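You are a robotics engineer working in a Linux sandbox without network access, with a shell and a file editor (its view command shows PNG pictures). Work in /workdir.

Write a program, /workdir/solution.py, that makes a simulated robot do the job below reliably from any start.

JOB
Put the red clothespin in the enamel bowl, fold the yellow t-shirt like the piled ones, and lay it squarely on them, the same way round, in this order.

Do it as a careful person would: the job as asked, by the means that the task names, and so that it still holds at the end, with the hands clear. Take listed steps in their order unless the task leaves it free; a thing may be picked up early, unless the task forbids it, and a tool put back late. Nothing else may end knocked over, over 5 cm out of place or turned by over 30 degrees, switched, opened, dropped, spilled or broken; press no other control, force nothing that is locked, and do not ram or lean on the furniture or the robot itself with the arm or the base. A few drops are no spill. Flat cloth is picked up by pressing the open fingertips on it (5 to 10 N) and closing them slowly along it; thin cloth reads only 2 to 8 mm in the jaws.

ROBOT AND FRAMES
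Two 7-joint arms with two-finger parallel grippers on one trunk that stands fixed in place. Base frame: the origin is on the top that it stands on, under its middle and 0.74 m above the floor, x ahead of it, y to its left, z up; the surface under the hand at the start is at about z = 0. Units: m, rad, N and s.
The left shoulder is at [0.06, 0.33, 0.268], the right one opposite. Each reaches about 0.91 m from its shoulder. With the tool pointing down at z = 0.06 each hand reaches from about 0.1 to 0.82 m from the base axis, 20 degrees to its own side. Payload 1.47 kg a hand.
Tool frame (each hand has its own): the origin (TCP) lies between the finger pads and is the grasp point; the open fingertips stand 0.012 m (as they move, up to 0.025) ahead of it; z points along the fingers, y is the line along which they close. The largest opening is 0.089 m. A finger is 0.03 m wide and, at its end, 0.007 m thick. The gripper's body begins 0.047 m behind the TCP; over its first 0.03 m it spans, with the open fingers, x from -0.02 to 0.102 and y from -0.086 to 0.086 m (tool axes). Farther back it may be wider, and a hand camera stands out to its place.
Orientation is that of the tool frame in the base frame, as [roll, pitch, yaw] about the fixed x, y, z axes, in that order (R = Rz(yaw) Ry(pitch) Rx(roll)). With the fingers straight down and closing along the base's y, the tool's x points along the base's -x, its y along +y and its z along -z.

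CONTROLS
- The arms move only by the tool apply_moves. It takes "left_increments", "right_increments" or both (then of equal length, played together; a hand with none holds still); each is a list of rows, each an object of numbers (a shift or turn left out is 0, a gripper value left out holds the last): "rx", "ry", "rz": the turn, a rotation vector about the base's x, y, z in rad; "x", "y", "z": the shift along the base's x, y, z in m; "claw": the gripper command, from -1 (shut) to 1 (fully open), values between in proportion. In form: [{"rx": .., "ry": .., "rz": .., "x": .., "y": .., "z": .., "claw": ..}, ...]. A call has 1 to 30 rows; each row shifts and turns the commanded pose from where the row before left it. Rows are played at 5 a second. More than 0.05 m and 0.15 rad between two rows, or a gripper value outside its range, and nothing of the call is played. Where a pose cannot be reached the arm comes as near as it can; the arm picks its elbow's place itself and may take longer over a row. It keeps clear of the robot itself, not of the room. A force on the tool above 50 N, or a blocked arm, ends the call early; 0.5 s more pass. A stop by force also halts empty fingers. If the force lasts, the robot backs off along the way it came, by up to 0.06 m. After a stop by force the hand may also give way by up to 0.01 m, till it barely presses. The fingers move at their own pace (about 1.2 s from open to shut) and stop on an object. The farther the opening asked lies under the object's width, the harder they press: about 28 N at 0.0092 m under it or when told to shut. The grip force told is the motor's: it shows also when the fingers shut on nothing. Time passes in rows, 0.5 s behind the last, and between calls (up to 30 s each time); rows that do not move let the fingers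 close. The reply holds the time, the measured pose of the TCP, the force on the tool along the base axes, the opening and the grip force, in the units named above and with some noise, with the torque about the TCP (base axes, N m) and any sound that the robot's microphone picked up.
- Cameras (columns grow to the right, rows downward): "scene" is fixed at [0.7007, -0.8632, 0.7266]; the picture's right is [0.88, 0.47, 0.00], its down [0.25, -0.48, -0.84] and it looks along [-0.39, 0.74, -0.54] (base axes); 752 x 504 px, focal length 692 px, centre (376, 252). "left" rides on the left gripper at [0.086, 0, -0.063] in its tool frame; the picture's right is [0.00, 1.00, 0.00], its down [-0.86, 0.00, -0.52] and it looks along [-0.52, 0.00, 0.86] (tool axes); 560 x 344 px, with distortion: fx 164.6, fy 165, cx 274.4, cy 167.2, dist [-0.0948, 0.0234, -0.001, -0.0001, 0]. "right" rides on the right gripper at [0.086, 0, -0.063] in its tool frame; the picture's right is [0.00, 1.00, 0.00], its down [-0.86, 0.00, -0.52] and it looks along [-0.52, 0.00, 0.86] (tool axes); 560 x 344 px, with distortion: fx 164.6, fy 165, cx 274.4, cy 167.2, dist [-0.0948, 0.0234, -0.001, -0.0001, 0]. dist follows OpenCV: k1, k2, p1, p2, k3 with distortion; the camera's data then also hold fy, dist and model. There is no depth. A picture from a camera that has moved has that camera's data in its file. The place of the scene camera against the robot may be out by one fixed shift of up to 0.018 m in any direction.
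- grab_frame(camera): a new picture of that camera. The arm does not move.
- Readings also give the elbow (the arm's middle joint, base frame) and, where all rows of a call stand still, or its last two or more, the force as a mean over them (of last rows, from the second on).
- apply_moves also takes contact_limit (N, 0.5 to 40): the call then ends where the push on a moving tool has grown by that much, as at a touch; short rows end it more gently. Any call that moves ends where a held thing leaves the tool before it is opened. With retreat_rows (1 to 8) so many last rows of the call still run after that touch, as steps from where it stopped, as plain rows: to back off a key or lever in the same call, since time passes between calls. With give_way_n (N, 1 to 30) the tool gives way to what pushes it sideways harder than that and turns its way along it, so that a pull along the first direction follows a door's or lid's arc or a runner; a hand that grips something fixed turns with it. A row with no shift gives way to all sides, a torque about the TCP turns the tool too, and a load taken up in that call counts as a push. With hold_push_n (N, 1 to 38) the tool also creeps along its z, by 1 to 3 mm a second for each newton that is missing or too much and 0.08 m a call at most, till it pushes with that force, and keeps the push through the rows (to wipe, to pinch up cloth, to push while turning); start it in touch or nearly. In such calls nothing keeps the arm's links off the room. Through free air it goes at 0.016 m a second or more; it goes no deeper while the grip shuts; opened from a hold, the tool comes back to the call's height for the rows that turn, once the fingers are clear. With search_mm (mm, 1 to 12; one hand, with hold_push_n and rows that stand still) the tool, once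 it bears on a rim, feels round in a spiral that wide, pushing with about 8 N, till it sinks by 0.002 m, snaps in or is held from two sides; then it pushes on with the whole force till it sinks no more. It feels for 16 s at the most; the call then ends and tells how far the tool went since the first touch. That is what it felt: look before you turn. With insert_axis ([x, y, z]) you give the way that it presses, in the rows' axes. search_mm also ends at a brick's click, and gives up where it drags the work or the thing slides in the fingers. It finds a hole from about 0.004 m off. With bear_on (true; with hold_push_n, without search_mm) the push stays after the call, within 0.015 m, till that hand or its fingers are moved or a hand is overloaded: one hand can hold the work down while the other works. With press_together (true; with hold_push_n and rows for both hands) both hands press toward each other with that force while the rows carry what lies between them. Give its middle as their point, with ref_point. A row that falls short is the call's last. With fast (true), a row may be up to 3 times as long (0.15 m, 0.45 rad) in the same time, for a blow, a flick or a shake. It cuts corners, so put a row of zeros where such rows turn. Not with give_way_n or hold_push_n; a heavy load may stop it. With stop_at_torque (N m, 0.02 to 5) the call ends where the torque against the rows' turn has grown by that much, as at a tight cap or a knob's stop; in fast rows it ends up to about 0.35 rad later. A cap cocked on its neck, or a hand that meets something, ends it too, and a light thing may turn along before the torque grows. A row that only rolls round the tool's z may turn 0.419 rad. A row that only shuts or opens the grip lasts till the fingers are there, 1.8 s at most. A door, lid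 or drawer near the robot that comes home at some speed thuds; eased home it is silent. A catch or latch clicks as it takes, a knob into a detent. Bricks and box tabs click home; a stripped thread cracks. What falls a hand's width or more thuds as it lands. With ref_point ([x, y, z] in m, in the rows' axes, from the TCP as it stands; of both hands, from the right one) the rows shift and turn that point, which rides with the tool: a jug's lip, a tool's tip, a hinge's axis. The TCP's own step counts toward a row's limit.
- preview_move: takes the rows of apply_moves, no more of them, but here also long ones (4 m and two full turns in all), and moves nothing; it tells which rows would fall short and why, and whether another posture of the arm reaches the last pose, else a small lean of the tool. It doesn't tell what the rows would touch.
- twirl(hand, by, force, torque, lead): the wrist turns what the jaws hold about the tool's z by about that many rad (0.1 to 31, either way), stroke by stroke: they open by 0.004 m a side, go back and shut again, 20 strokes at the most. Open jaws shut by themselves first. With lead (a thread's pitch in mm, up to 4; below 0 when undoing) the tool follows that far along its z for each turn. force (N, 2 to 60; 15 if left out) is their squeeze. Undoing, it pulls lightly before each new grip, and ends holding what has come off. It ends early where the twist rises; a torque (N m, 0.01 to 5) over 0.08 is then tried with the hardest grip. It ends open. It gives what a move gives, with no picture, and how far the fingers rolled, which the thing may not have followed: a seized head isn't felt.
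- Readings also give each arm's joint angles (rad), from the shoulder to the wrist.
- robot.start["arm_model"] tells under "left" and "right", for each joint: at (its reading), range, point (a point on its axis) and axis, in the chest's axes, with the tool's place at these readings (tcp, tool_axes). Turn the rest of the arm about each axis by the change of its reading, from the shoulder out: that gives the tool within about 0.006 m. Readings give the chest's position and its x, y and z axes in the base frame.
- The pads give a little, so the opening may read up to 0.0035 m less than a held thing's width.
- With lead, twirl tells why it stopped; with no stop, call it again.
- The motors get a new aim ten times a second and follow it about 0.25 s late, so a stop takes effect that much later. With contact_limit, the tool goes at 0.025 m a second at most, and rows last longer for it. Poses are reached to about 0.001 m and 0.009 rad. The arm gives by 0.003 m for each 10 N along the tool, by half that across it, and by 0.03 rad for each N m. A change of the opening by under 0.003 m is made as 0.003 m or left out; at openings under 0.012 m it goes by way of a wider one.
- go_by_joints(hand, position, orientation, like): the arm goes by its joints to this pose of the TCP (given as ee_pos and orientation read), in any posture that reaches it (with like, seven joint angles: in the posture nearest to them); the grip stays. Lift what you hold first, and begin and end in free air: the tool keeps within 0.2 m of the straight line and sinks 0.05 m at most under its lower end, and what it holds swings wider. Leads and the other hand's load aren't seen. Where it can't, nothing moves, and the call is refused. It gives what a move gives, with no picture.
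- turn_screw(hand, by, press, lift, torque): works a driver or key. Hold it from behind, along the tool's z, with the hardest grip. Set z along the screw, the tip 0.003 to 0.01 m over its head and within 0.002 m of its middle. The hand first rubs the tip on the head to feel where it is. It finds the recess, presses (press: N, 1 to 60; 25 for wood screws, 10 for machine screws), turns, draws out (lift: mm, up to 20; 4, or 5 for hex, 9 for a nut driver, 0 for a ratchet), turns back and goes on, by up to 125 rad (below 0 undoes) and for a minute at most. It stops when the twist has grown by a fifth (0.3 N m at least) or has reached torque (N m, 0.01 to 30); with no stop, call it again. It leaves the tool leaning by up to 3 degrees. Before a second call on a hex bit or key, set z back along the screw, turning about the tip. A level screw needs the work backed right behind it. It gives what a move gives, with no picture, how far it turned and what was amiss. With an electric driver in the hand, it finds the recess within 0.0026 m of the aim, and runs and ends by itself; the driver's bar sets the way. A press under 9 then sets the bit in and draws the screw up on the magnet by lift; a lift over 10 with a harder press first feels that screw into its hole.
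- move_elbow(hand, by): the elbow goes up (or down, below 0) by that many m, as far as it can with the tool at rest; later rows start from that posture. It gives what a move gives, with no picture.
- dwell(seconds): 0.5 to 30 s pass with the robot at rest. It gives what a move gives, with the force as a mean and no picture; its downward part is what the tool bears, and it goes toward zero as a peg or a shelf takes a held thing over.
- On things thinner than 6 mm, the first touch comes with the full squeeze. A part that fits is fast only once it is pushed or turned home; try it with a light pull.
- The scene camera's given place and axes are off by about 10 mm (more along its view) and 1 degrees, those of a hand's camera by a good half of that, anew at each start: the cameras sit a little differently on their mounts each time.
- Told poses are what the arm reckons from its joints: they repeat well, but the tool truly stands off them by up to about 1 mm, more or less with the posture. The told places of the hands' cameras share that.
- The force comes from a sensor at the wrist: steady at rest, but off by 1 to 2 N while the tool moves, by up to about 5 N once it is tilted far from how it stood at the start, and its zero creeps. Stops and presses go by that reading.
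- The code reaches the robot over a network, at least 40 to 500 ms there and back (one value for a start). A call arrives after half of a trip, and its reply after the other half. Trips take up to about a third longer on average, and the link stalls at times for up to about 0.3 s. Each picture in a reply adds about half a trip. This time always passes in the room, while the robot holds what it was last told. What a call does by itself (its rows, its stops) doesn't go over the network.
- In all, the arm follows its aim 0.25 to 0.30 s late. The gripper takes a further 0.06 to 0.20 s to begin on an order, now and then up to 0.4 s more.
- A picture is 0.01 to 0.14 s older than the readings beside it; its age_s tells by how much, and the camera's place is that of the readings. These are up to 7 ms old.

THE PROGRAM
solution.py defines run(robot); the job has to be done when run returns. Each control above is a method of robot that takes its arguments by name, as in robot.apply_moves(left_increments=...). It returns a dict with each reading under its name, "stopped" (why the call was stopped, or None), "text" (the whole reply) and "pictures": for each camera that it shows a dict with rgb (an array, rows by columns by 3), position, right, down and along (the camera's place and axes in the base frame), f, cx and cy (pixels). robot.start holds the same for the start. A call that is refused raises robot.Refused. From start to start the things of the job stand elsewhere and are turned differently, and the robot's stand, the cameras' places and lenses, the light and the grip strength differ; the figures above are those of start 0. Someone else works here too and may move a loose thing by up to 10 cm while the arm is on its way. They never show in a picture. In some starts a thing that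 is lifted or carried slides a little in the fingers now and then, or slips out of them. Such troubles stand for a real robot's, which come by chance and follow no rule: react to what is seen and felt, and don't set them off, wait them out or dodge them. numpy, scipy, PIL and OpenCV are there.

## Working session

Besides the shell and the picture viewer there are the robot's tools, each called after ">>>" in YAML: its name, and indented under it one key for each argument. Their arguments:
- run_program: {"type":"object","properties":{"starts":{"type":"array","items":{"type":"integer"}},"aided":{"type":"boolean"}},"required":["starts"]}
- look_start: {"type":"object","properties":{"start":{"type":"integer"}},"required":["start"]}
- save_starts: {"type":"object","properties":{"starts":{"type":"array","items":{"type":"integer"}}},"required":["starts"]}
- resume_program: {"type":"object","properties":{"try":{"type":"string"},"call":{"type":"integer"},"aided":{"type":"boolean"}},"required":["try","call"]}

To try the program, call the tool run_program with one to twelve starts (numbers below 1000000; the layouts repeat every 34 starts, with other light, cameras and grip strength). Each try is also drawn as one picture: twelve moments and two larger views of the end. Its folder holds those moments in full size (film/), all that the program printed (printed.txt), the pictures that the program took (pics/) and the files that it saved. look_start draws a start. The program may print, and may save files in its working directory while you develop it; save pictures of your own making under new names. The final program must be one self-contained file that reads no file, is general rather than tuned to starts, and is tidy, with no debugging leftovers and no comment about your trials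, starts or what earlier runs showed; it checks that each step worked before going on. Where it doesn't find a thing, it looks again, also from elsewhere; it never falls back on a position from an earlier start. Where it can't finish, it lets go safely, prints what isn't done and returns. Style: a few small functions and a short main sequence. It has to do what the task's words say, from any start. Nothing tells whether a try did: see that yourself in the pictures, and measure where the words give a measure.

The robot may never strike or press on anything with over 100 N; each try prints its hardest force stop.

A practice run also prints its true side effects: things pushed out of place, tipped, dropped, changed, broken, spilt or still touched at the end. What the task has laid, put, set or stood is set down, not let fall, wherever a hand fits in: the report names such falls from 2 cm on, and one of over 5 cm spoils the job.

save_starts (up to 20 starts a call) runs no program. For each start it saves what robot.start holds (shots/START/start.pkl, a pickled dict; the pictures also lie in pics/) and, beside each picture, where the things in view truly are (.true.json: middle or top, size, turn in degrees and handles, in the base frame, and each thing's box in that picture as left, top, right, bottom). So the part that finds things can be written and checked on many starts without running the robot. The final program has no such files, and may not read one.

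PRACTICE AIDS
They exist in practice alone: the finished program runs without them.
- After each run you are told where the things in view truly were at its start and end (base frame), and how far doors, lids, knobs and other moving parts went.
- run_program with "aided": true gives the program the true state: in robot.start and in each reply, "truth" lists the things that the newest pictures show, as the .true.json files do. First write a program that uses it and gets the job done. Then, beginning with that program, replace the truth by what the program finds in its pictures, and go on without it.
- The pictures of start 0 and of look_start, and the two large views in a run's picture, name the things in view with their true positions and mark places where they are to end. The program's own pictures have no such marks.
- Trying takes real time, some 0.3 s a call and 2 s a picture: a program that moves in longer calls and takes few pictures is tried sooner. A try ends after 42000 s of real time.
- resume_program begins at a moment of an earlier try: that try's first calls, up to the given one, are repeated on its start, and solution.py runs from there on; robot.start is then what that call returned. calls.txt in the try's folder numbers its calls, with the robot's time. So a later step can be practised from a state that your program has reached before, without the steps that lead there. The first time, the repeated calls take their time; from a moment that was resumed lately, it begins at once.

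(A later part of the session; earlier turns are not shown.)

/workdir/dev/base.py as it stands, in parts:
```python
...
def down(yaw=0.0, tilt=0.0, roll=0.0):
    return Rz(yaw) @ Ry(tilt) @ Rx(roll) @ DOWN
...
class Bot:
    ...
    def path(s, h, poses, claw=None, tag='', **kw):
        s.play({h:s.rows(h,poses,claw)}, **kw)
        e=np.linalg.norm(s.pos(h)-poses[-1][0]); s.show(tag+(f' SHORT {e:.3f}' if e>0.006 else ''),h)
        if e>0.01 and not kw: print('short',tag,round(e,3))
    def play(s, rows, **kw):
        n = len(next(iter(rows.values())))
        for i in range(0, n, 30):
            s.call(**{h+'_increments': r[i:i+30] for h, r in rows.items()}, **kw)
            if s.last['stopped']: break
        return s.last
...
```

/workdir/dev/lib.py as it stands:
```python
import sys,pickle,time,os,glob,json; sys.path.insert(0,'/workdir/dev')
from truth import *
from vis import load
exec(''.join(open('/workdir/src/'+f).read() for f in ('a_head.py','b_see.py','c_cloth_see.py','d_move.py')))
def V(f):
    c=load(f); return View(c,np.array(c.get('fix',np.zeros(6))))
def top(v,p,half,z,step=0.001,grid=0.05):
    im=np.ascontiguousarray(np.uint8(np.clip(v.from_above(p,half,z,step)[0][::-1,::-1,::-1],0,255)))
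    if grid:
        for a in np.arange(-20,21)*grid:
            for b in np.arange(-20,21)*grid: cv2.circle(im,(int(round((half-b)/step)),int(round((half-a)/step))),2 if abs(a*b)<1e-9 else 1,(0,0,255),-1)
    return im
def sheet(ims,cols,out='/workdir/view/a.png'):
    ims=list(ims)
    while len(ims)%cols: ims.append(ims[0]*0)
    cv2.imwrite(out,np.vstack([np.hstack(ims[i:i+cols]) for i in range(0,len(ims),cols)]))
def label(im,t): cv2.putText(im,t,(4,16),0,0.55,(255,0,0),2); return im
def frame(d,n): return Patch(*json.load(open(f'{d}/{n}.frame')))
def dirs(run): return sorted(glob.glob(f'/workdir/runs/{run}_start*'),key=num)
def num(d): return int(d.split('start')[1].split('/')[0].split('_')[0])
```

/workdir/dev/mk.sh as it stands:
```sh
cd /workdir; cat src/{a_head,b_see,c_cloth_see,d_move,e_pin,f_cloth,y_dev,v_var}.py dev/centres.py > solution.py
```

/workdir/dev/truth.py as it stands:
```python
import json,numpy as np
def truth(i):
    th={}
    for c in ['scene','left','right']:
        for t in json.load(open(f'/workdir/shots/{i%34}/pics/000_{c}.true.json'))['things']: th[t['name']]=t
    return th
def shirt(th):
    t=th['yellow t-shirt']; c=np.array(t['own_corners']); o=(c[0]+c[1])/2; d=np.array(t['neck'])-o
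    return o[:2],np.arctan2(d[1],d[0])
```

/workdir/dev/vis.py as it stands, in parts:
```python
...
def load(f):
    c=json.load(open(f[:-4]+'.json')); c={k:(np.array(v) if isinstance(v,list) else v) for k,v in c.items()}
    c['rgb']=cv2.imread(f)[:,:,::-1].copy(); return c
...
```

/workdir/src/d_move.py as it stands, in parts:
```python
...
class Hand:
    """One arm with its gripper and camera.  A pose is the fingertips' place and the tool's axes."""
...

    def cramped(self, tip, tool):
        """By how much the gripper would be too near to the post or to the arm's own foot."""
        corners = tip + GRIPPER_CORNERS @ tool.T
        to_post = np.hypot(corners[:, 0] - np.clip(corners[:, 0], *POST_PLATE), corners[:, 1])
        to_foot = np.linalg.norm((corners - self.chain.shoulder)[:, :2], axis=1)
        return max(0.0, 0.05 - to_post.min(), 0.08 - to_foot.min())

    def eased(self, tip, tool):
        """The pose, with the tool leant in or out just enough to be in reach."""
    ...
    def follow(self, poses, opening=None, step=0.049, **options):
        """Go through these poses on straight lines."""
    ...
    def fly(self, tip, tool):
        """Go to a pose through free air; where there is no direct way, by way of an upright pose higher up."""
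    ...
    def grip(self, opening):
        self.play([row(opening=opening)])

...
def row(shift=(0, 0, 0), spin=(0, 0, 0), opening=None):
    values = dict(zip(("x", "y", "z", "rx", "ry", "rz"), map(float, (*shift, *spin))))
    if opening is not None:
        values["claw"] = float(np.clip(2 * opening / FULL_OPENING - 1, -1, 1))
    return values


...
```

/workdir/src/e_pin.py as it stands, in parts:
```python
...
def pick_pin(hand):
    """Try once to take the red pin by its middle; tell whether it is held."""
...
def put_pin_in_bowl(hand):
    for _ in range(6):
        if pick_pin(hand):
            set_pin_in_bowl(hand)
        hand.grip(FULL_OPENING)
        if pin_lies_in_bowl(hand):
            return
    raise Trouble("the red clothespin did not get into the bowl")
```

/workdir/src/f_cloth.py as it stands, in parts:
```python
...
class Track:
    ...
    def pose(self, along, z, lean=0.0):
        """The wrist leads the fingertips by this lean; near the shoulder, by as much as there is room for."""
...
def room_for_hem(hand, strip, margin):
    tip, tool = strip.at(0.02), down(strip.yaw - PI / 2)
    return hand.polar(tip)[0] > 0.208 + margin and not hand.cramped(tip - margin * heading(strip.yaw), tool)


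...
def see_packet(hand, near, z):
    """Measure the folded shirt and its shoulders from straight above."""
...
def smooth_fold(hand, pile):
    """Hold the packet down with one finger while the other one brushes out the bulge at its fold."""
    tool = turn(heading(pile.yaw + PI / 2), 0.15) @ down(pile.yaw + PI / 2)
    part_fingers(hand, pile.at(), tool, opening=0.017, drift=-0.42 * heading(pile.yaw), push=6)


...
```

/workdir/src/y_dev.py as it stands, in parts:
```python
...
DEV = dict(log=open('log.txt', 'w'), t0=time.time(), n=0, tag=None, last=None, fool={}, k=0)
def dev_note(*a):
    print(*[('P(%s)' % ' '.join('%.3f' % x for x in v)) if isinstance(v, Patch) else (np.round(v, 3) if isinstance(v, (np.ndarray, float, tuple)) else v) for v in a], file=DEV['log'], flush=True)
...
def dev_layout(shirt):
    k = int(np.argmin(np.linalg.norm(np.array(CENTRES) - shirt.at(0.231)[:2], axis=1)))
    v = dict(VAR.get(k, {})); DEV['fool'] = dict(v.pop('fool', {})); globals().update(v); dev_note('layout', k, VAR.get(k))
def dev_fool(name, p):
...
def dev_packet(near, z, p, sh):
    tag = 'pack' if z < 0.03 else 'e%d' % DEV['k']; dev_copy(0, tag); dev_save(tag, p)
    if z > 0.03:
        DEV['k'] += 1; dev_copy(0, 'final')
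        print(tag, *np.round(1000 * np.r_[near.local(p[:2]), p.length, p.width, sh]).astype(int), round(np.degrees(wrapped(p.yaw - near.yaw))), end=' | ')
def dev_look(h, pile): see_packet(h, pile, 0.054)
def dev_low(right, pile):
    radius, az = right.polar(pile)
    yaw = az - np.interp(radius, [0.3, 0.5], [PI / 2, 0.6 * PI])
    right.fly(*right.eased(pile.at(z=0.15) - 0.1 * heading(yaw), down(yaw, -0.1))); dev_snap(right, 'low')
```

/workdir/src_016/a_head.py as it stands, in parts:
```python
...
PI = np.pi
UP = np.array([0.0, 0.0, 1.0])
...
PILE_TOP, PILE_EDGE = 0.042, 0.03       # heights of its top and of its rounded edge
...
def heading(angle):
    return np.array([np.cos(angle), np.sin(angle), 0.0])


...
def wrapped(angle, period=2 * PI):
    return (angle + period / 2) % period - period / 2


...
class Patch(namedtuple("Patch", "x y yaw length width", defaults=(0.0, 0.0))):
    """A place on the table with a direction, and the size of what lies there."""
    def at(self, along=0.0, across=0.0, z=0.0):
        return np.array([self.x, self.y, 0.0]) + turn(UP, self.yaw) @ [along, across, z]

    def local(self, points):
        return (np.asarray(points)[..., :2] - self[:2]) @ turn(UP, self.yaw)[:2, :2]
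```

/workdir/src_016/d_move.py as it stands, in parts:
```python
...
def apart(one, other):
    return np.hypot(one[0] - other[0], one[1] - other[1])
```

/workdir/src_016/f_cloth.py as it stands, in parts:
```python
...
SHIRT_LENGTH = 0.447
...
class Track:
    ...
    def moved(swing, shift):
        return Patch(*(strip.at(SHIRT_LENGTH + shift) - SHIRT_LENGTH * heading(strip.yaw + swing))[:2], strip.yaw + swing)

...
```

View /workdir/view/a.png

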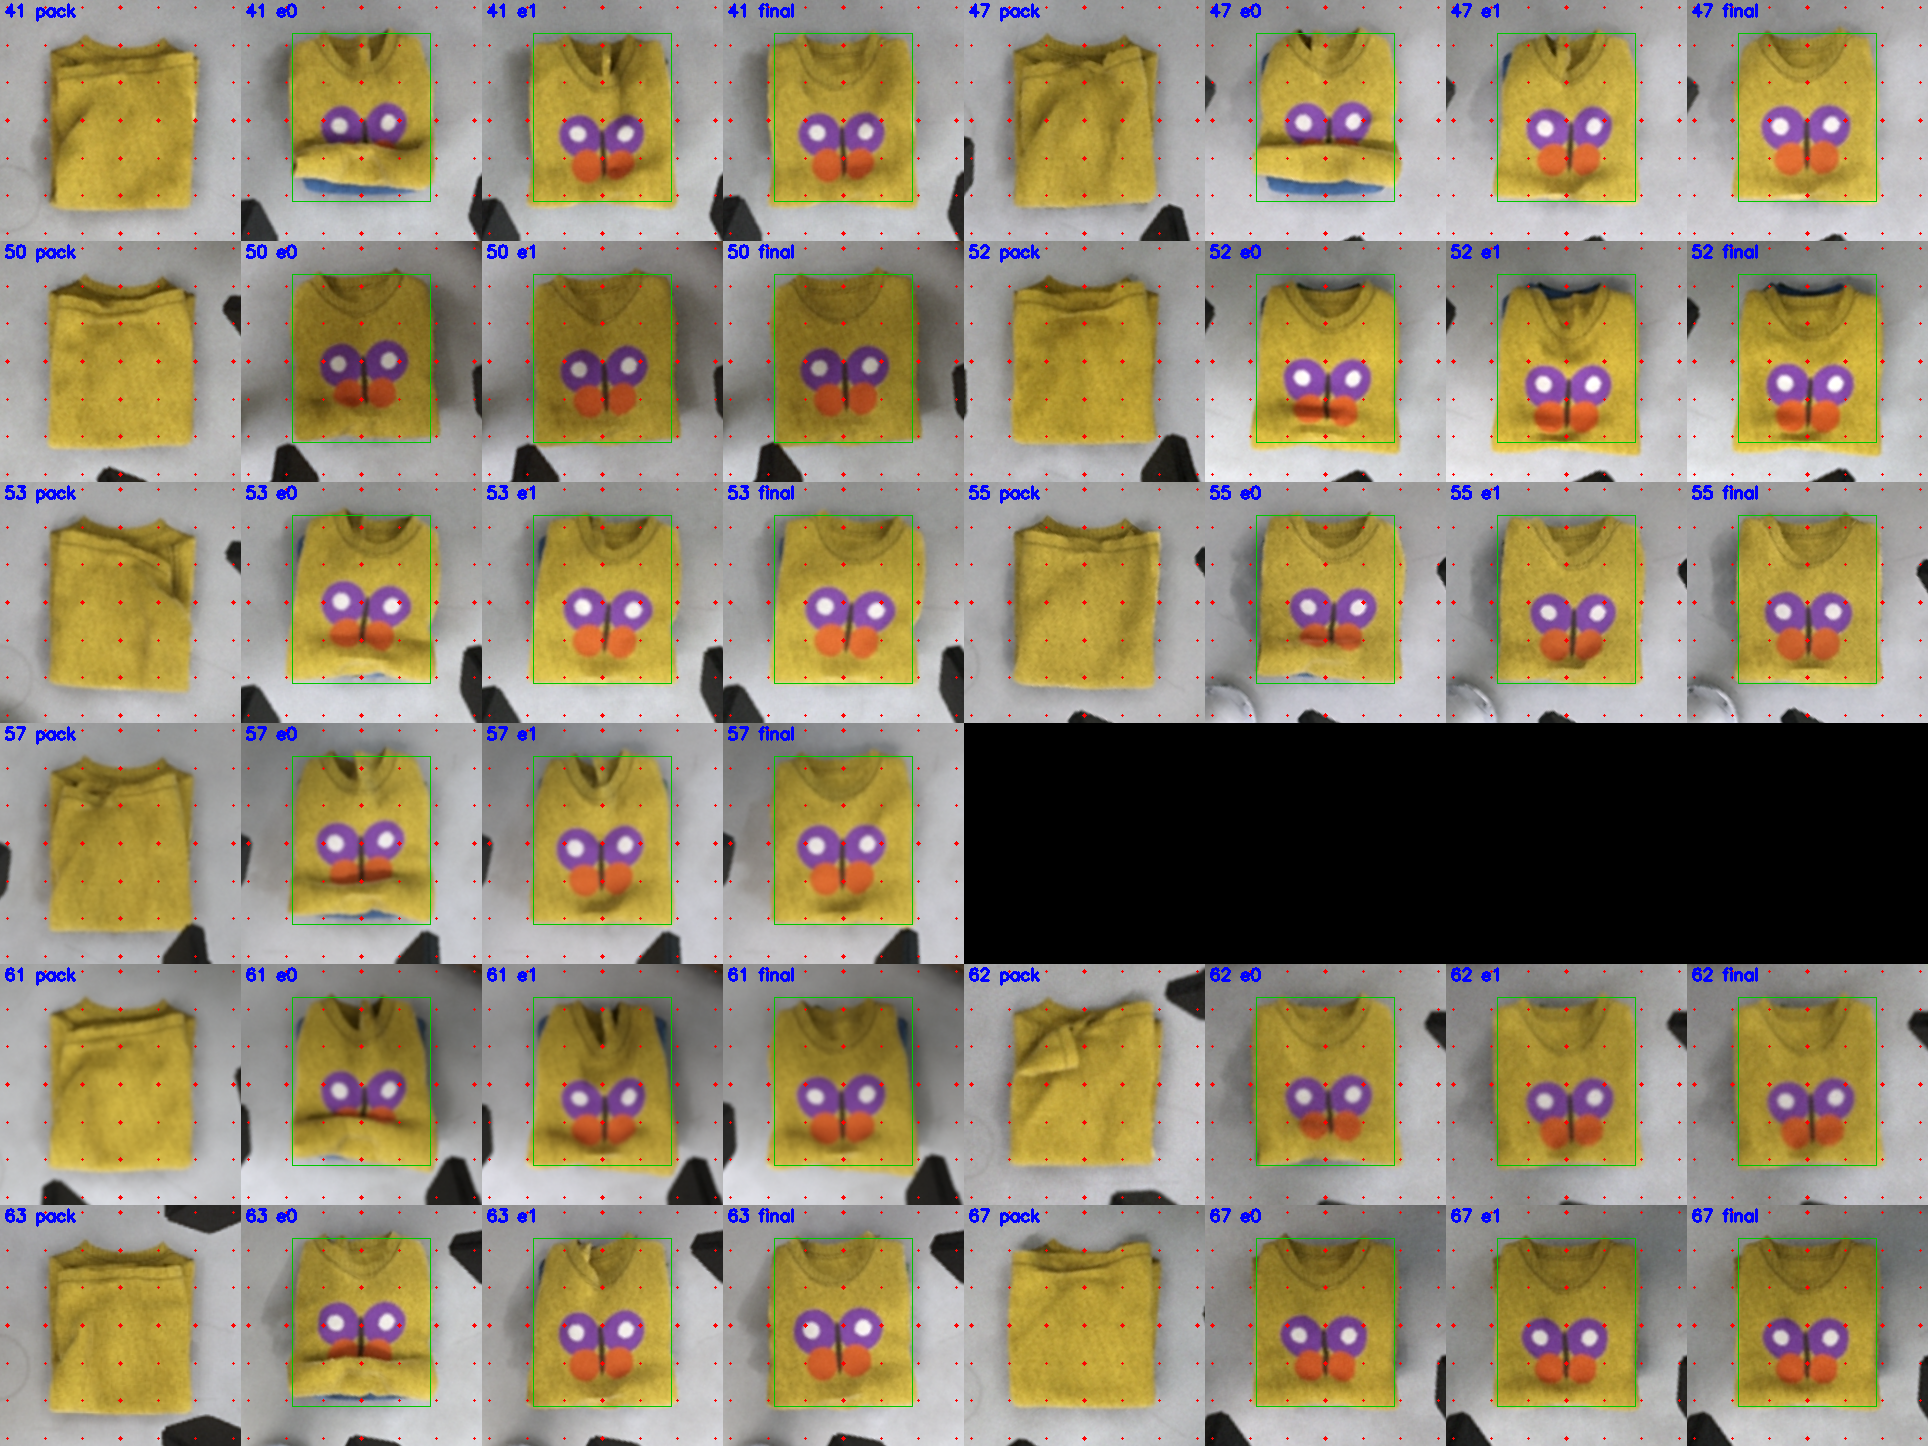

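```bash
cd /workdir && python3 - <<'E'
import sys; sys.path.insert(0,'dev')
from truth import *
t=truth(18)
for k in ('yellow t-shirt','folded blue t-shirt'): print(t[k])
E
```

```text
{'name': 'yellow t-shirt', 'centre': [0.469, -0.185, 0.002], 'corners': [[0.185, -0.212, 0.002], [0.405, -0.463, 0.002], [0.721, -0.299, 0.003], [0.389, 0.081, 0.003]], 'top_z': 0.009, 'own_corners': [[0.405, -0.463, 0.002], [0.185, -0.212, 0.002], [0.389, 0.081, 0.003], [0.721, -0.299, 0.003]], 'lies_open': 1.0, 'neck': [0.622, -0.051, 0.002], 'box': [193, 1, 416, 211]}
  File "<stdin>", line 4, in <module>
KeyError: 'folded blue t-shirt'
```

```bash
cd /workdir && python3 - <<'E'
p='src/d_move.py'; s=open(p).read()
s=s.replace('''    def cramped(self, tip, tool):''','''    def cramped(self, tip, tool, margin=0.0):''')
s=s.replace("return max(0.0, 0.05 - to_post.min(), 0.08 - to_foot.min())","return max(0.0, margin + 0.05 - to_post.min(), margin + 0.08 - to_foot.min())")
open(p,'w').write(s)
p='src/f_cloth.py'; s=open(p).read()
s=s.replace("not hand.cramped(tip - margin * heading(strip.yaw), tool)","not hand.cramped(tip, tool, margin / 2)")
open(p,'w').write(s)
E
cat > /tmp/t.py <<'E'
exec(open('/workdir/dev/lib.py').read())
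exec(''.join(l for l in open('/workdir/src/f_cloth.py') if '#DEV' not in l))
class R: pass
for k in range(34):
    r=R(); r.start=pickle.load(open(f'/workdir/shots/{k}/start.pkl','rb')); hand=Hand(r,'right')
    o,a=shirt(truth(k)); strip=Patch(*o,a).moved(0,-0.005,0.022)
    if room_for_hem(hand,strip,0): continue
    def slid(swing, shift): return strip.moved(SHIRT_LENGTH + shift, turned=swing).moved(-SHIRT_LENGTH)
    choices = [(swing, shift) for swing in np.arange(-0.5, 0.51, 0.025) for shift in (0, 0.02, 0.04, 0.06)]
    swing, shift = min(choices, key=lambda c: abs(c[0]) + 6 * c[1] + 10 * (not room_for_hem(hand, slid(*c), 0.02)))
    n=slid(swing,shift); b=n.local(truth(k)['enamel bowl']['centre'][:2])
    print(k,round(swing,3),shift,room_for_hem(hand,n,0.02),np.round(n[:3],2),'bowl gap %.3f'%(np.hypot(max(0,abs(b[0]-0.22)-0.22),abs(b[1])-0.093)-0.075))
E
python3 /tmp/t.py
```

```text
1 -0.1 0 True [ 0.18 -0.15 -0.08] bowl gap 0.236
3 -0.175 0 True [ 0.2  -0.15 -0.19] bowl gap 0.191
4 -0.15 0 True [ 0.17 -0.13 -0.08] bowl gap 0.183
7 -0.3 0 True [ 0.18 -0.13 -0.22] bowl gap 0.250
8 -0.175 0 True [ 0.18 -0.15 -0.09] bowl gap 0.357
17 -0.15 0 True [ 0.17 -0.14 -0.16] bowl gap 0.180
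19 -0.275 0 True [ 0.17 -0.13 -0.25] bowl gap 0.011
21 -0.175 0 True [ 0.16 -0.13 -0.15] bowl gap 0.185
22 -0.375 0 True [ 0.18 -0.14 -0.35] bowl gap 0.054
24 0.05 0.04 True [ 0.1  -0.1  -0.11] bowl gap 0.237
25 -0.275 0 True [ 0.22 -0.17 -0.33] bowl gap 0.244
27 -0.15 0 True [ 0.2  -0.16 -0.12] bowl gap 0.207
28 -0.225 0 True [ 0.14  0.08 -0.43] bowl gap 0.242
29 0.075 0.04 True [ 0.12 -0.1  -0.03] bowl gap 0.328
30 -0.25 0 True [ 0.16 -0.13 -0.17] bowl gap 0.163
31 0.125 0 True [ 0.14 -0.07  0.14] bowl gap 0.397
33 -0.175 0 True [ 0.18 -0.14 -0.11] bowl gap 0.215
```

```bash
cd /workdir && grep -H '^swing' runs/01[3-7]_start*/log.txt | sed 's/runs.//; s/.log.txt//' | tr '\n' ';'; echo; sed -i 's/+ 6 \* c\[1\]/+ 20 * c[1]/' /tmp/t.py; python3 /tmp/t.py | grep -E '^(24|28|29|31)'; grep -l top_z -r runs/017_start1 runs/016_start3 2>/dev/null | head; head -c 600 runs/017_start1/calls.txt
```

```text
013_start1:swing -0.125 0;013_start19:swing -0.25 0;013_start22:swing -0.35 0;013_start24:swing 0.025 0.02;013_start7:swing -0.25 0;014_start21:swing -0.15 0;014_start22:swing -0.375 0;014_start24:swing 0.05 0.04;014_start29:swing -0.3 0;014_start4:swing -0.125 0;015_start17:swing -0.15 0;015_start25:swing -0.25 0;015_start3:swing -0.175 0;015_start8:swing -0.175 0;016_start17:swing -0.175 0;016_start25:swing -0.25 0;016_start3:swing -0.175 0;016_start8:swing -0.15 0;017_start1:swing -0.125 0;017_start22:swing -0.375 0;017_start24:swing -0.325 0;017_start31:swing 0.125 0;017_start4:swing -0.15 0;
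24 -0.375 0 True [ 0.12  0.08 -0.53] bowl gap 0.176
28 -0.225 0 True [ 0.14  0.08 -0.43] bowl gap 0.242
29 -0.325 0 True [ 0.12  0.08 -0.43] bowl gap 0.266
31 0.125 0 True [ 0.14 -0.07  0.14] bowl gap 0.397
1 3.3 s go_by_joints
2 3.5 s grab_frame
3 3.9 s grab_frame
4 7.3 s go_by_joints
5 7.6 s grab_frame
6 8.9 s go_by_joints
7 9.2 s grab_frame
8 10.6 s apply_moves
9 10.8 s grab_frame
10 14.1 s apply_moves
11 15.9 s apply_moves
12 17.7 s apply_moves
13 17.9 s grab_frame
14 18.4 s grab_frame
15 20.8 s go_by_joints
16 21.0 s grab_frame
17 22.4 s go_by_joints
18 22.6 s grab_frame
19 24.0 s apply_moves
20 24.2 s grab_frame
21 26.5 s apply_moves
22 31.1 s apply_moves
23 32.5 s apply_moves
24 34.1 s apply_moves
25 36.0 s apply_moves
26 36.3 s grab_frame
27 38.6 s go_by_joints
28 40.5 s go_by_joints
29 4
```

```bash
cd /workdir && grep -A8 '^swing' runs/014_start24/log.txt | cut -c1-200; ls runs/014_start24/*.png runs/014_start24/*.frame | xargs -n1 basename | tr '\n' ' '; grep -A12 '^swing' runs/018_start63/log.txt | cut -c1-200 | tail -6;  grep -A18 '^swing' runs/017_start24/log.txt | cut -c1-200 | tail -10
```

```text
swing 0.05 0.04
[92.8 1682] R fly tip=[ 0.235 -0.104  0.115] z=[ 0.  0. -1.] f=[0.3, -0.2, 0.2] gap=0.0887 g=0.1 q=[ 0.9 -0.5  0.   2.8  0.   0.9 -0.5] 
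[94.3 1704] R play 4 {} tip=[ 0.233 -0.104 -0.005] z=[-0.01 -0.   -1.  ] f=[0.4, -0.1, 0.1] gap=0.0884 g=0.0 q=[ 0.9 -0.1  0.   2.9  0.   0.3 -0.5] 
[96.9 1847] R play 9 {'hold_push_n': 4} tip=[ 0.27  -0.124 -0.01 ] z=[ 0.  0. -1.] f=[-1.1, 0.5, 4.3] gap=0.0898 g=1.3 q=[ 0.8 -0.  -0.1  2.9 -0.   0.3 -0.7] 
[98.5 1896] R play 4 {} tip=[ 0.271 -0.126  0.099] z=[ 0. -0. -1.] f=[0.3, -0.7, -0.2] gap=0.0887 g=0.2 q=[ 0.8 -0.5 -0.   2.8 -0.   0.8 -0.7] 
[101.6 1906] R fly tip=[ 0.323 -0.131  0.26 ] z=[ 0.52 -0.06 -0.85] f=[0.6, 0.2, 0.1] gap=0.0887 g=0.0 q=[ 1.  -0.8 -0.   2.7 -0.6  1.1  1.3] 
pic slid right
slid P(0.111 -0.098 -0.139 0.400 0.174)
strip2 P(0.111 -0.098 -0.139 0.400 0.174)
end.frame end.png film.png hang.png hang_s.png hend.png laid.png laid_s.png low.png nudged.frame nudged.png p00.png p01.png p02.png p03.png p04.png p05.png p06.png p07.png p08.png p09.png p10.png p11.png p12.png p13.png pack.frame pack.png pile.frame pile.png shirt.frame slid.frame slid.png slide.frame spread.frame spread.png strip.frame strip.png strip2.frame stage 2 P(0.114 0.076 -0.439 0.000 0.000) 0.952
s3 P(0.114 0.076 -0.439 0.000 0.000)
strip2 P(0.114 0.076 -0.439 0.000 0.000)
[97.1 1091] R fly tip=[0.132 0.068 0.124] z=[ 0.01 -0.01 -1.  ] f=[0.1, -0.1, -0.1] gap=0.0884 g=0.1 q=[ 1.4 -0.1  0.   2.4 -0.   0.9  0.3] 
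pic p16 right
still [0.989 0.73 ]
strip2 P(0.117 0.067 -0.531 0.000 0.000)
[99.4 1061] R fly tip=[0.126 0.062 0.124] z=[ 0.02 -0.02 -1.  ] f=[0.0, -0.4, -0.1] gap=0.0884 g=0.1 q=[ 1.4 -0.1 -0.   2.4 -0.   0.9  0.4] 
pic p20 right
still 0.876
[101.9 1082] R play 4 {} tip=[0.13  0.059 0.004] z=[ 0.03 -0.01 -1.  ] f=[0.4, -0.5, -0.1] gap=0.0343 g=0.1 q=[ 1.4  0.2 -0.   2.5 -0.1  0.5  0.4] 
[104.6 1166] R play 7 {'hold_push_n': 7} tip=[0.146 0.051 0.002] z=[ 0.03 -0.01 -1.  ] f=[0.2, -0.4, 6.7] gap=0.0037 g=27.8 q=[ 1.4  0.2 -0.   2.5 -0.1  0.4  0.4] 
[105.5 1204] R play 1 {} tip=[0.146 0.051 0.002] z=[ 0.03 -0.01 -1.  ] f=[0.2, -0.3, 6.4] gap=0.0037 g=28.0 q=[ 1.4  0.2 -0.   2.5 -0.1  0.4  0.4] 
[109.0 1323] R play 14 {} tip=[ 0.455 -0.133  0.019] z=[-0.3   0.17 -0.94] f=[-0.3, 0.2, 0.1] gap=0.0037 g=28.3 q=[ 0.8  0.4 -0.4  2.1  0.5  1.  -1.1] 
pic hend right
[110.5 1380] R play 2 {} tip=[ 0.455 -0.132  0.015] z=[-0.09  0.05 -0.99] f=[-0.4, -0.2, 0.3] gap=0.0037 g=28.0 q=[ 0.9  0.3 -0.5  2.3  0.4  0.7 -0.9] 
```

```bash
cd /workdir && sed -i 's/abs(c\[0\]) + 6 \* c\[1\] + 10/abs(c[0]) + 20 * c[1] + 10/' src/f_cloth.py && python3 - <<'E'
p='src/e_pin.py'; s=open(p).read()
s=s.replace('''        if pick_pin(hand):
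''','''        if pick_pin(hand):
            dev_drop(hand) #DEV
''')
open(p,'w').write(s)
p='src/y_dev.py'; s=open(p).read()
s=s.replace('''        print(tag, *np.round(1000 * np.r_[near.local(p[:2]), p.length, p.width, sh]).astype(int), round(np.degrees(wrapped(p.yaw - near.yaw))), end=' | ')
''','''        print(tag, *np.round(1000 * np.r_[near.local(p[:2]), p.length, p.width, sh]).astype(int), round(np.degrees(wrapped(p.yaw - near.yaw))), 'z%s' % DEV.get('top'), end=' | ')
    else: print('pack z%s' % DEV.get('top'), end=' | ')
''')
s=s.replace('''def dev_low(right, pile):
''','''def dev_low(right, pile):
    for what, u, v in DEV.get('extra', []):
        if what == 'fold': smooth_fold(right, pile.moved(u, v))
        if what == 'pat':
            tip, tool = right.eased(pile.at(u, v, PILE_TOP + 0.016), down(pile.yaw - PI))
            right.fly(*right.eased(tip + 0.08 * UP, tool)); right.follow([right.eased(tip + h * UP, tool) for h in (0.05, 0.025, 0.01, 0.0)], 0.089)
            right.play([row(-0.001 * UP)] + [row()] * 8, hold_push_n=10); right.follow([right.eased(right.pose[0] + h * UP, tool) for h in (0.02, 0.08)])
        if what == 'see': see_packet(right, pile, 0.054)
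''')
s=s.replace("DEV['fool'] = dict(v.pop('fool', {}));","DEV['fool'] = dict(v.pop('fool', {})); DEV['extra'] = v.pop('extra', []);")
s+='''def dev_drop(h):
    x, y = h.robot.start['left_ee_pos'][:2]
    if DEV.get('drop') is None: DEV['drop'] = any(t['name'] == 'red clothespin' and min(apart(t['centre'], q) for q in DROPS + [(9, 9)]) < 0.002 for t in DEV['start'])
    if DEV['drop']: DEV['drop'] = False; dev_note('DROP'); h.grip(0.03); h.grip(0.0)
class Proxy:
    def __init__(s, r): s.r = r
    def __getattr__(s, n): return getattr(s.r, n)
    def grab_frame(s, camera):
        reply = s.r.grab_frame(camera=camera)
        for t in dev_things(reply):
            if t['name'] == 'yellow t-shirt': DEV['top'] = round(1000 * t['top_z']); dev_note('truth', json.dumps(t))
            if t['name'] == 'folded blue t-shirt': dev_note('truth', json.dumps(t))
        return reply
def dev_things(reply):
    t = reply.get('truth') or []
    return t.get('things', []) if isinstance(t, dict) else t
real_run = run
def run(robot):
    DEV['start'] = dev_things(robot.start); dev_note(str(robot.start.get('truth'))[:300])
    real_run(Proxy(robot))
'''
open(p,'w').write(s)
E
cat > src/v_var.py <<'E'
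SEE = ('see', 0, 0)
XA = [('fold', 0, 0), SEE, ('pat', -0.08, 0), SEE]
XB = [('fold', 0, 0.05), ('fold', 0, -0.05), SEE, ('pat', -0.08, 0), SEE]
XC = [('pat', -0.08, 0), SEE, ('fold', -0.015, 0), SEE]
VAR = {24: dict(extra=XA), 29: dict(extra=XB), 3: dict(extra=XC, fool=dict(pile=(0.05, 0.06))), 5: dict(extra=XA, fool=dict(shirt0=(0.02, 0.06), shirt2=(0.05, 0))),
       6: dict(extra=XB, fool=dict(pile=(-0.06, -0.06))), 8: dict(extra=XC), 10: dict(extra=XA), 0: dict(extra=XB, fool=dict(pile=(0.0, -0.09))),
       12: dict(extra=XC), 17: dict(extra=XA), 25: dict(extra=XB), 32: dict(extra=XC, fool=dict(shirt1=(-0.04, 0.03)))}
E
python3 - <<'E' >> src/v_var.py
import sys; sys.path.insert(0,'/workdir/dev')
from truth import *
print('DROPS =',[tuple(truth(k)['red clothespin']['centre'][:2]) for k in (8,10,12,17,25,32)])
E
tail -1 src/v_var.py; bash dev/mk.sh; python3 dev/mock.py 24 29 3 5 6 8 10 0 12 17 25 32 | cut -c1-200 | grep -v '^pack'
```

```text
DROPS = [(0.298, 0.06), (0.145, 0.207), (0.215, 0.127), (0.326, 0.204), (0.307, -0.06), (0.277, 0.337)]
start 24
  clock 210
start 29
  clock 222
start 3
  clock 211
start 5
  clock 197
start 6
  clock 212
start 8
  clock 208
start 10
  clock 198
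start 0
  clock 212
start 12
  clock 197
start 17
  clock 208
start 25
  clock 221
start 32
  clock 197
```

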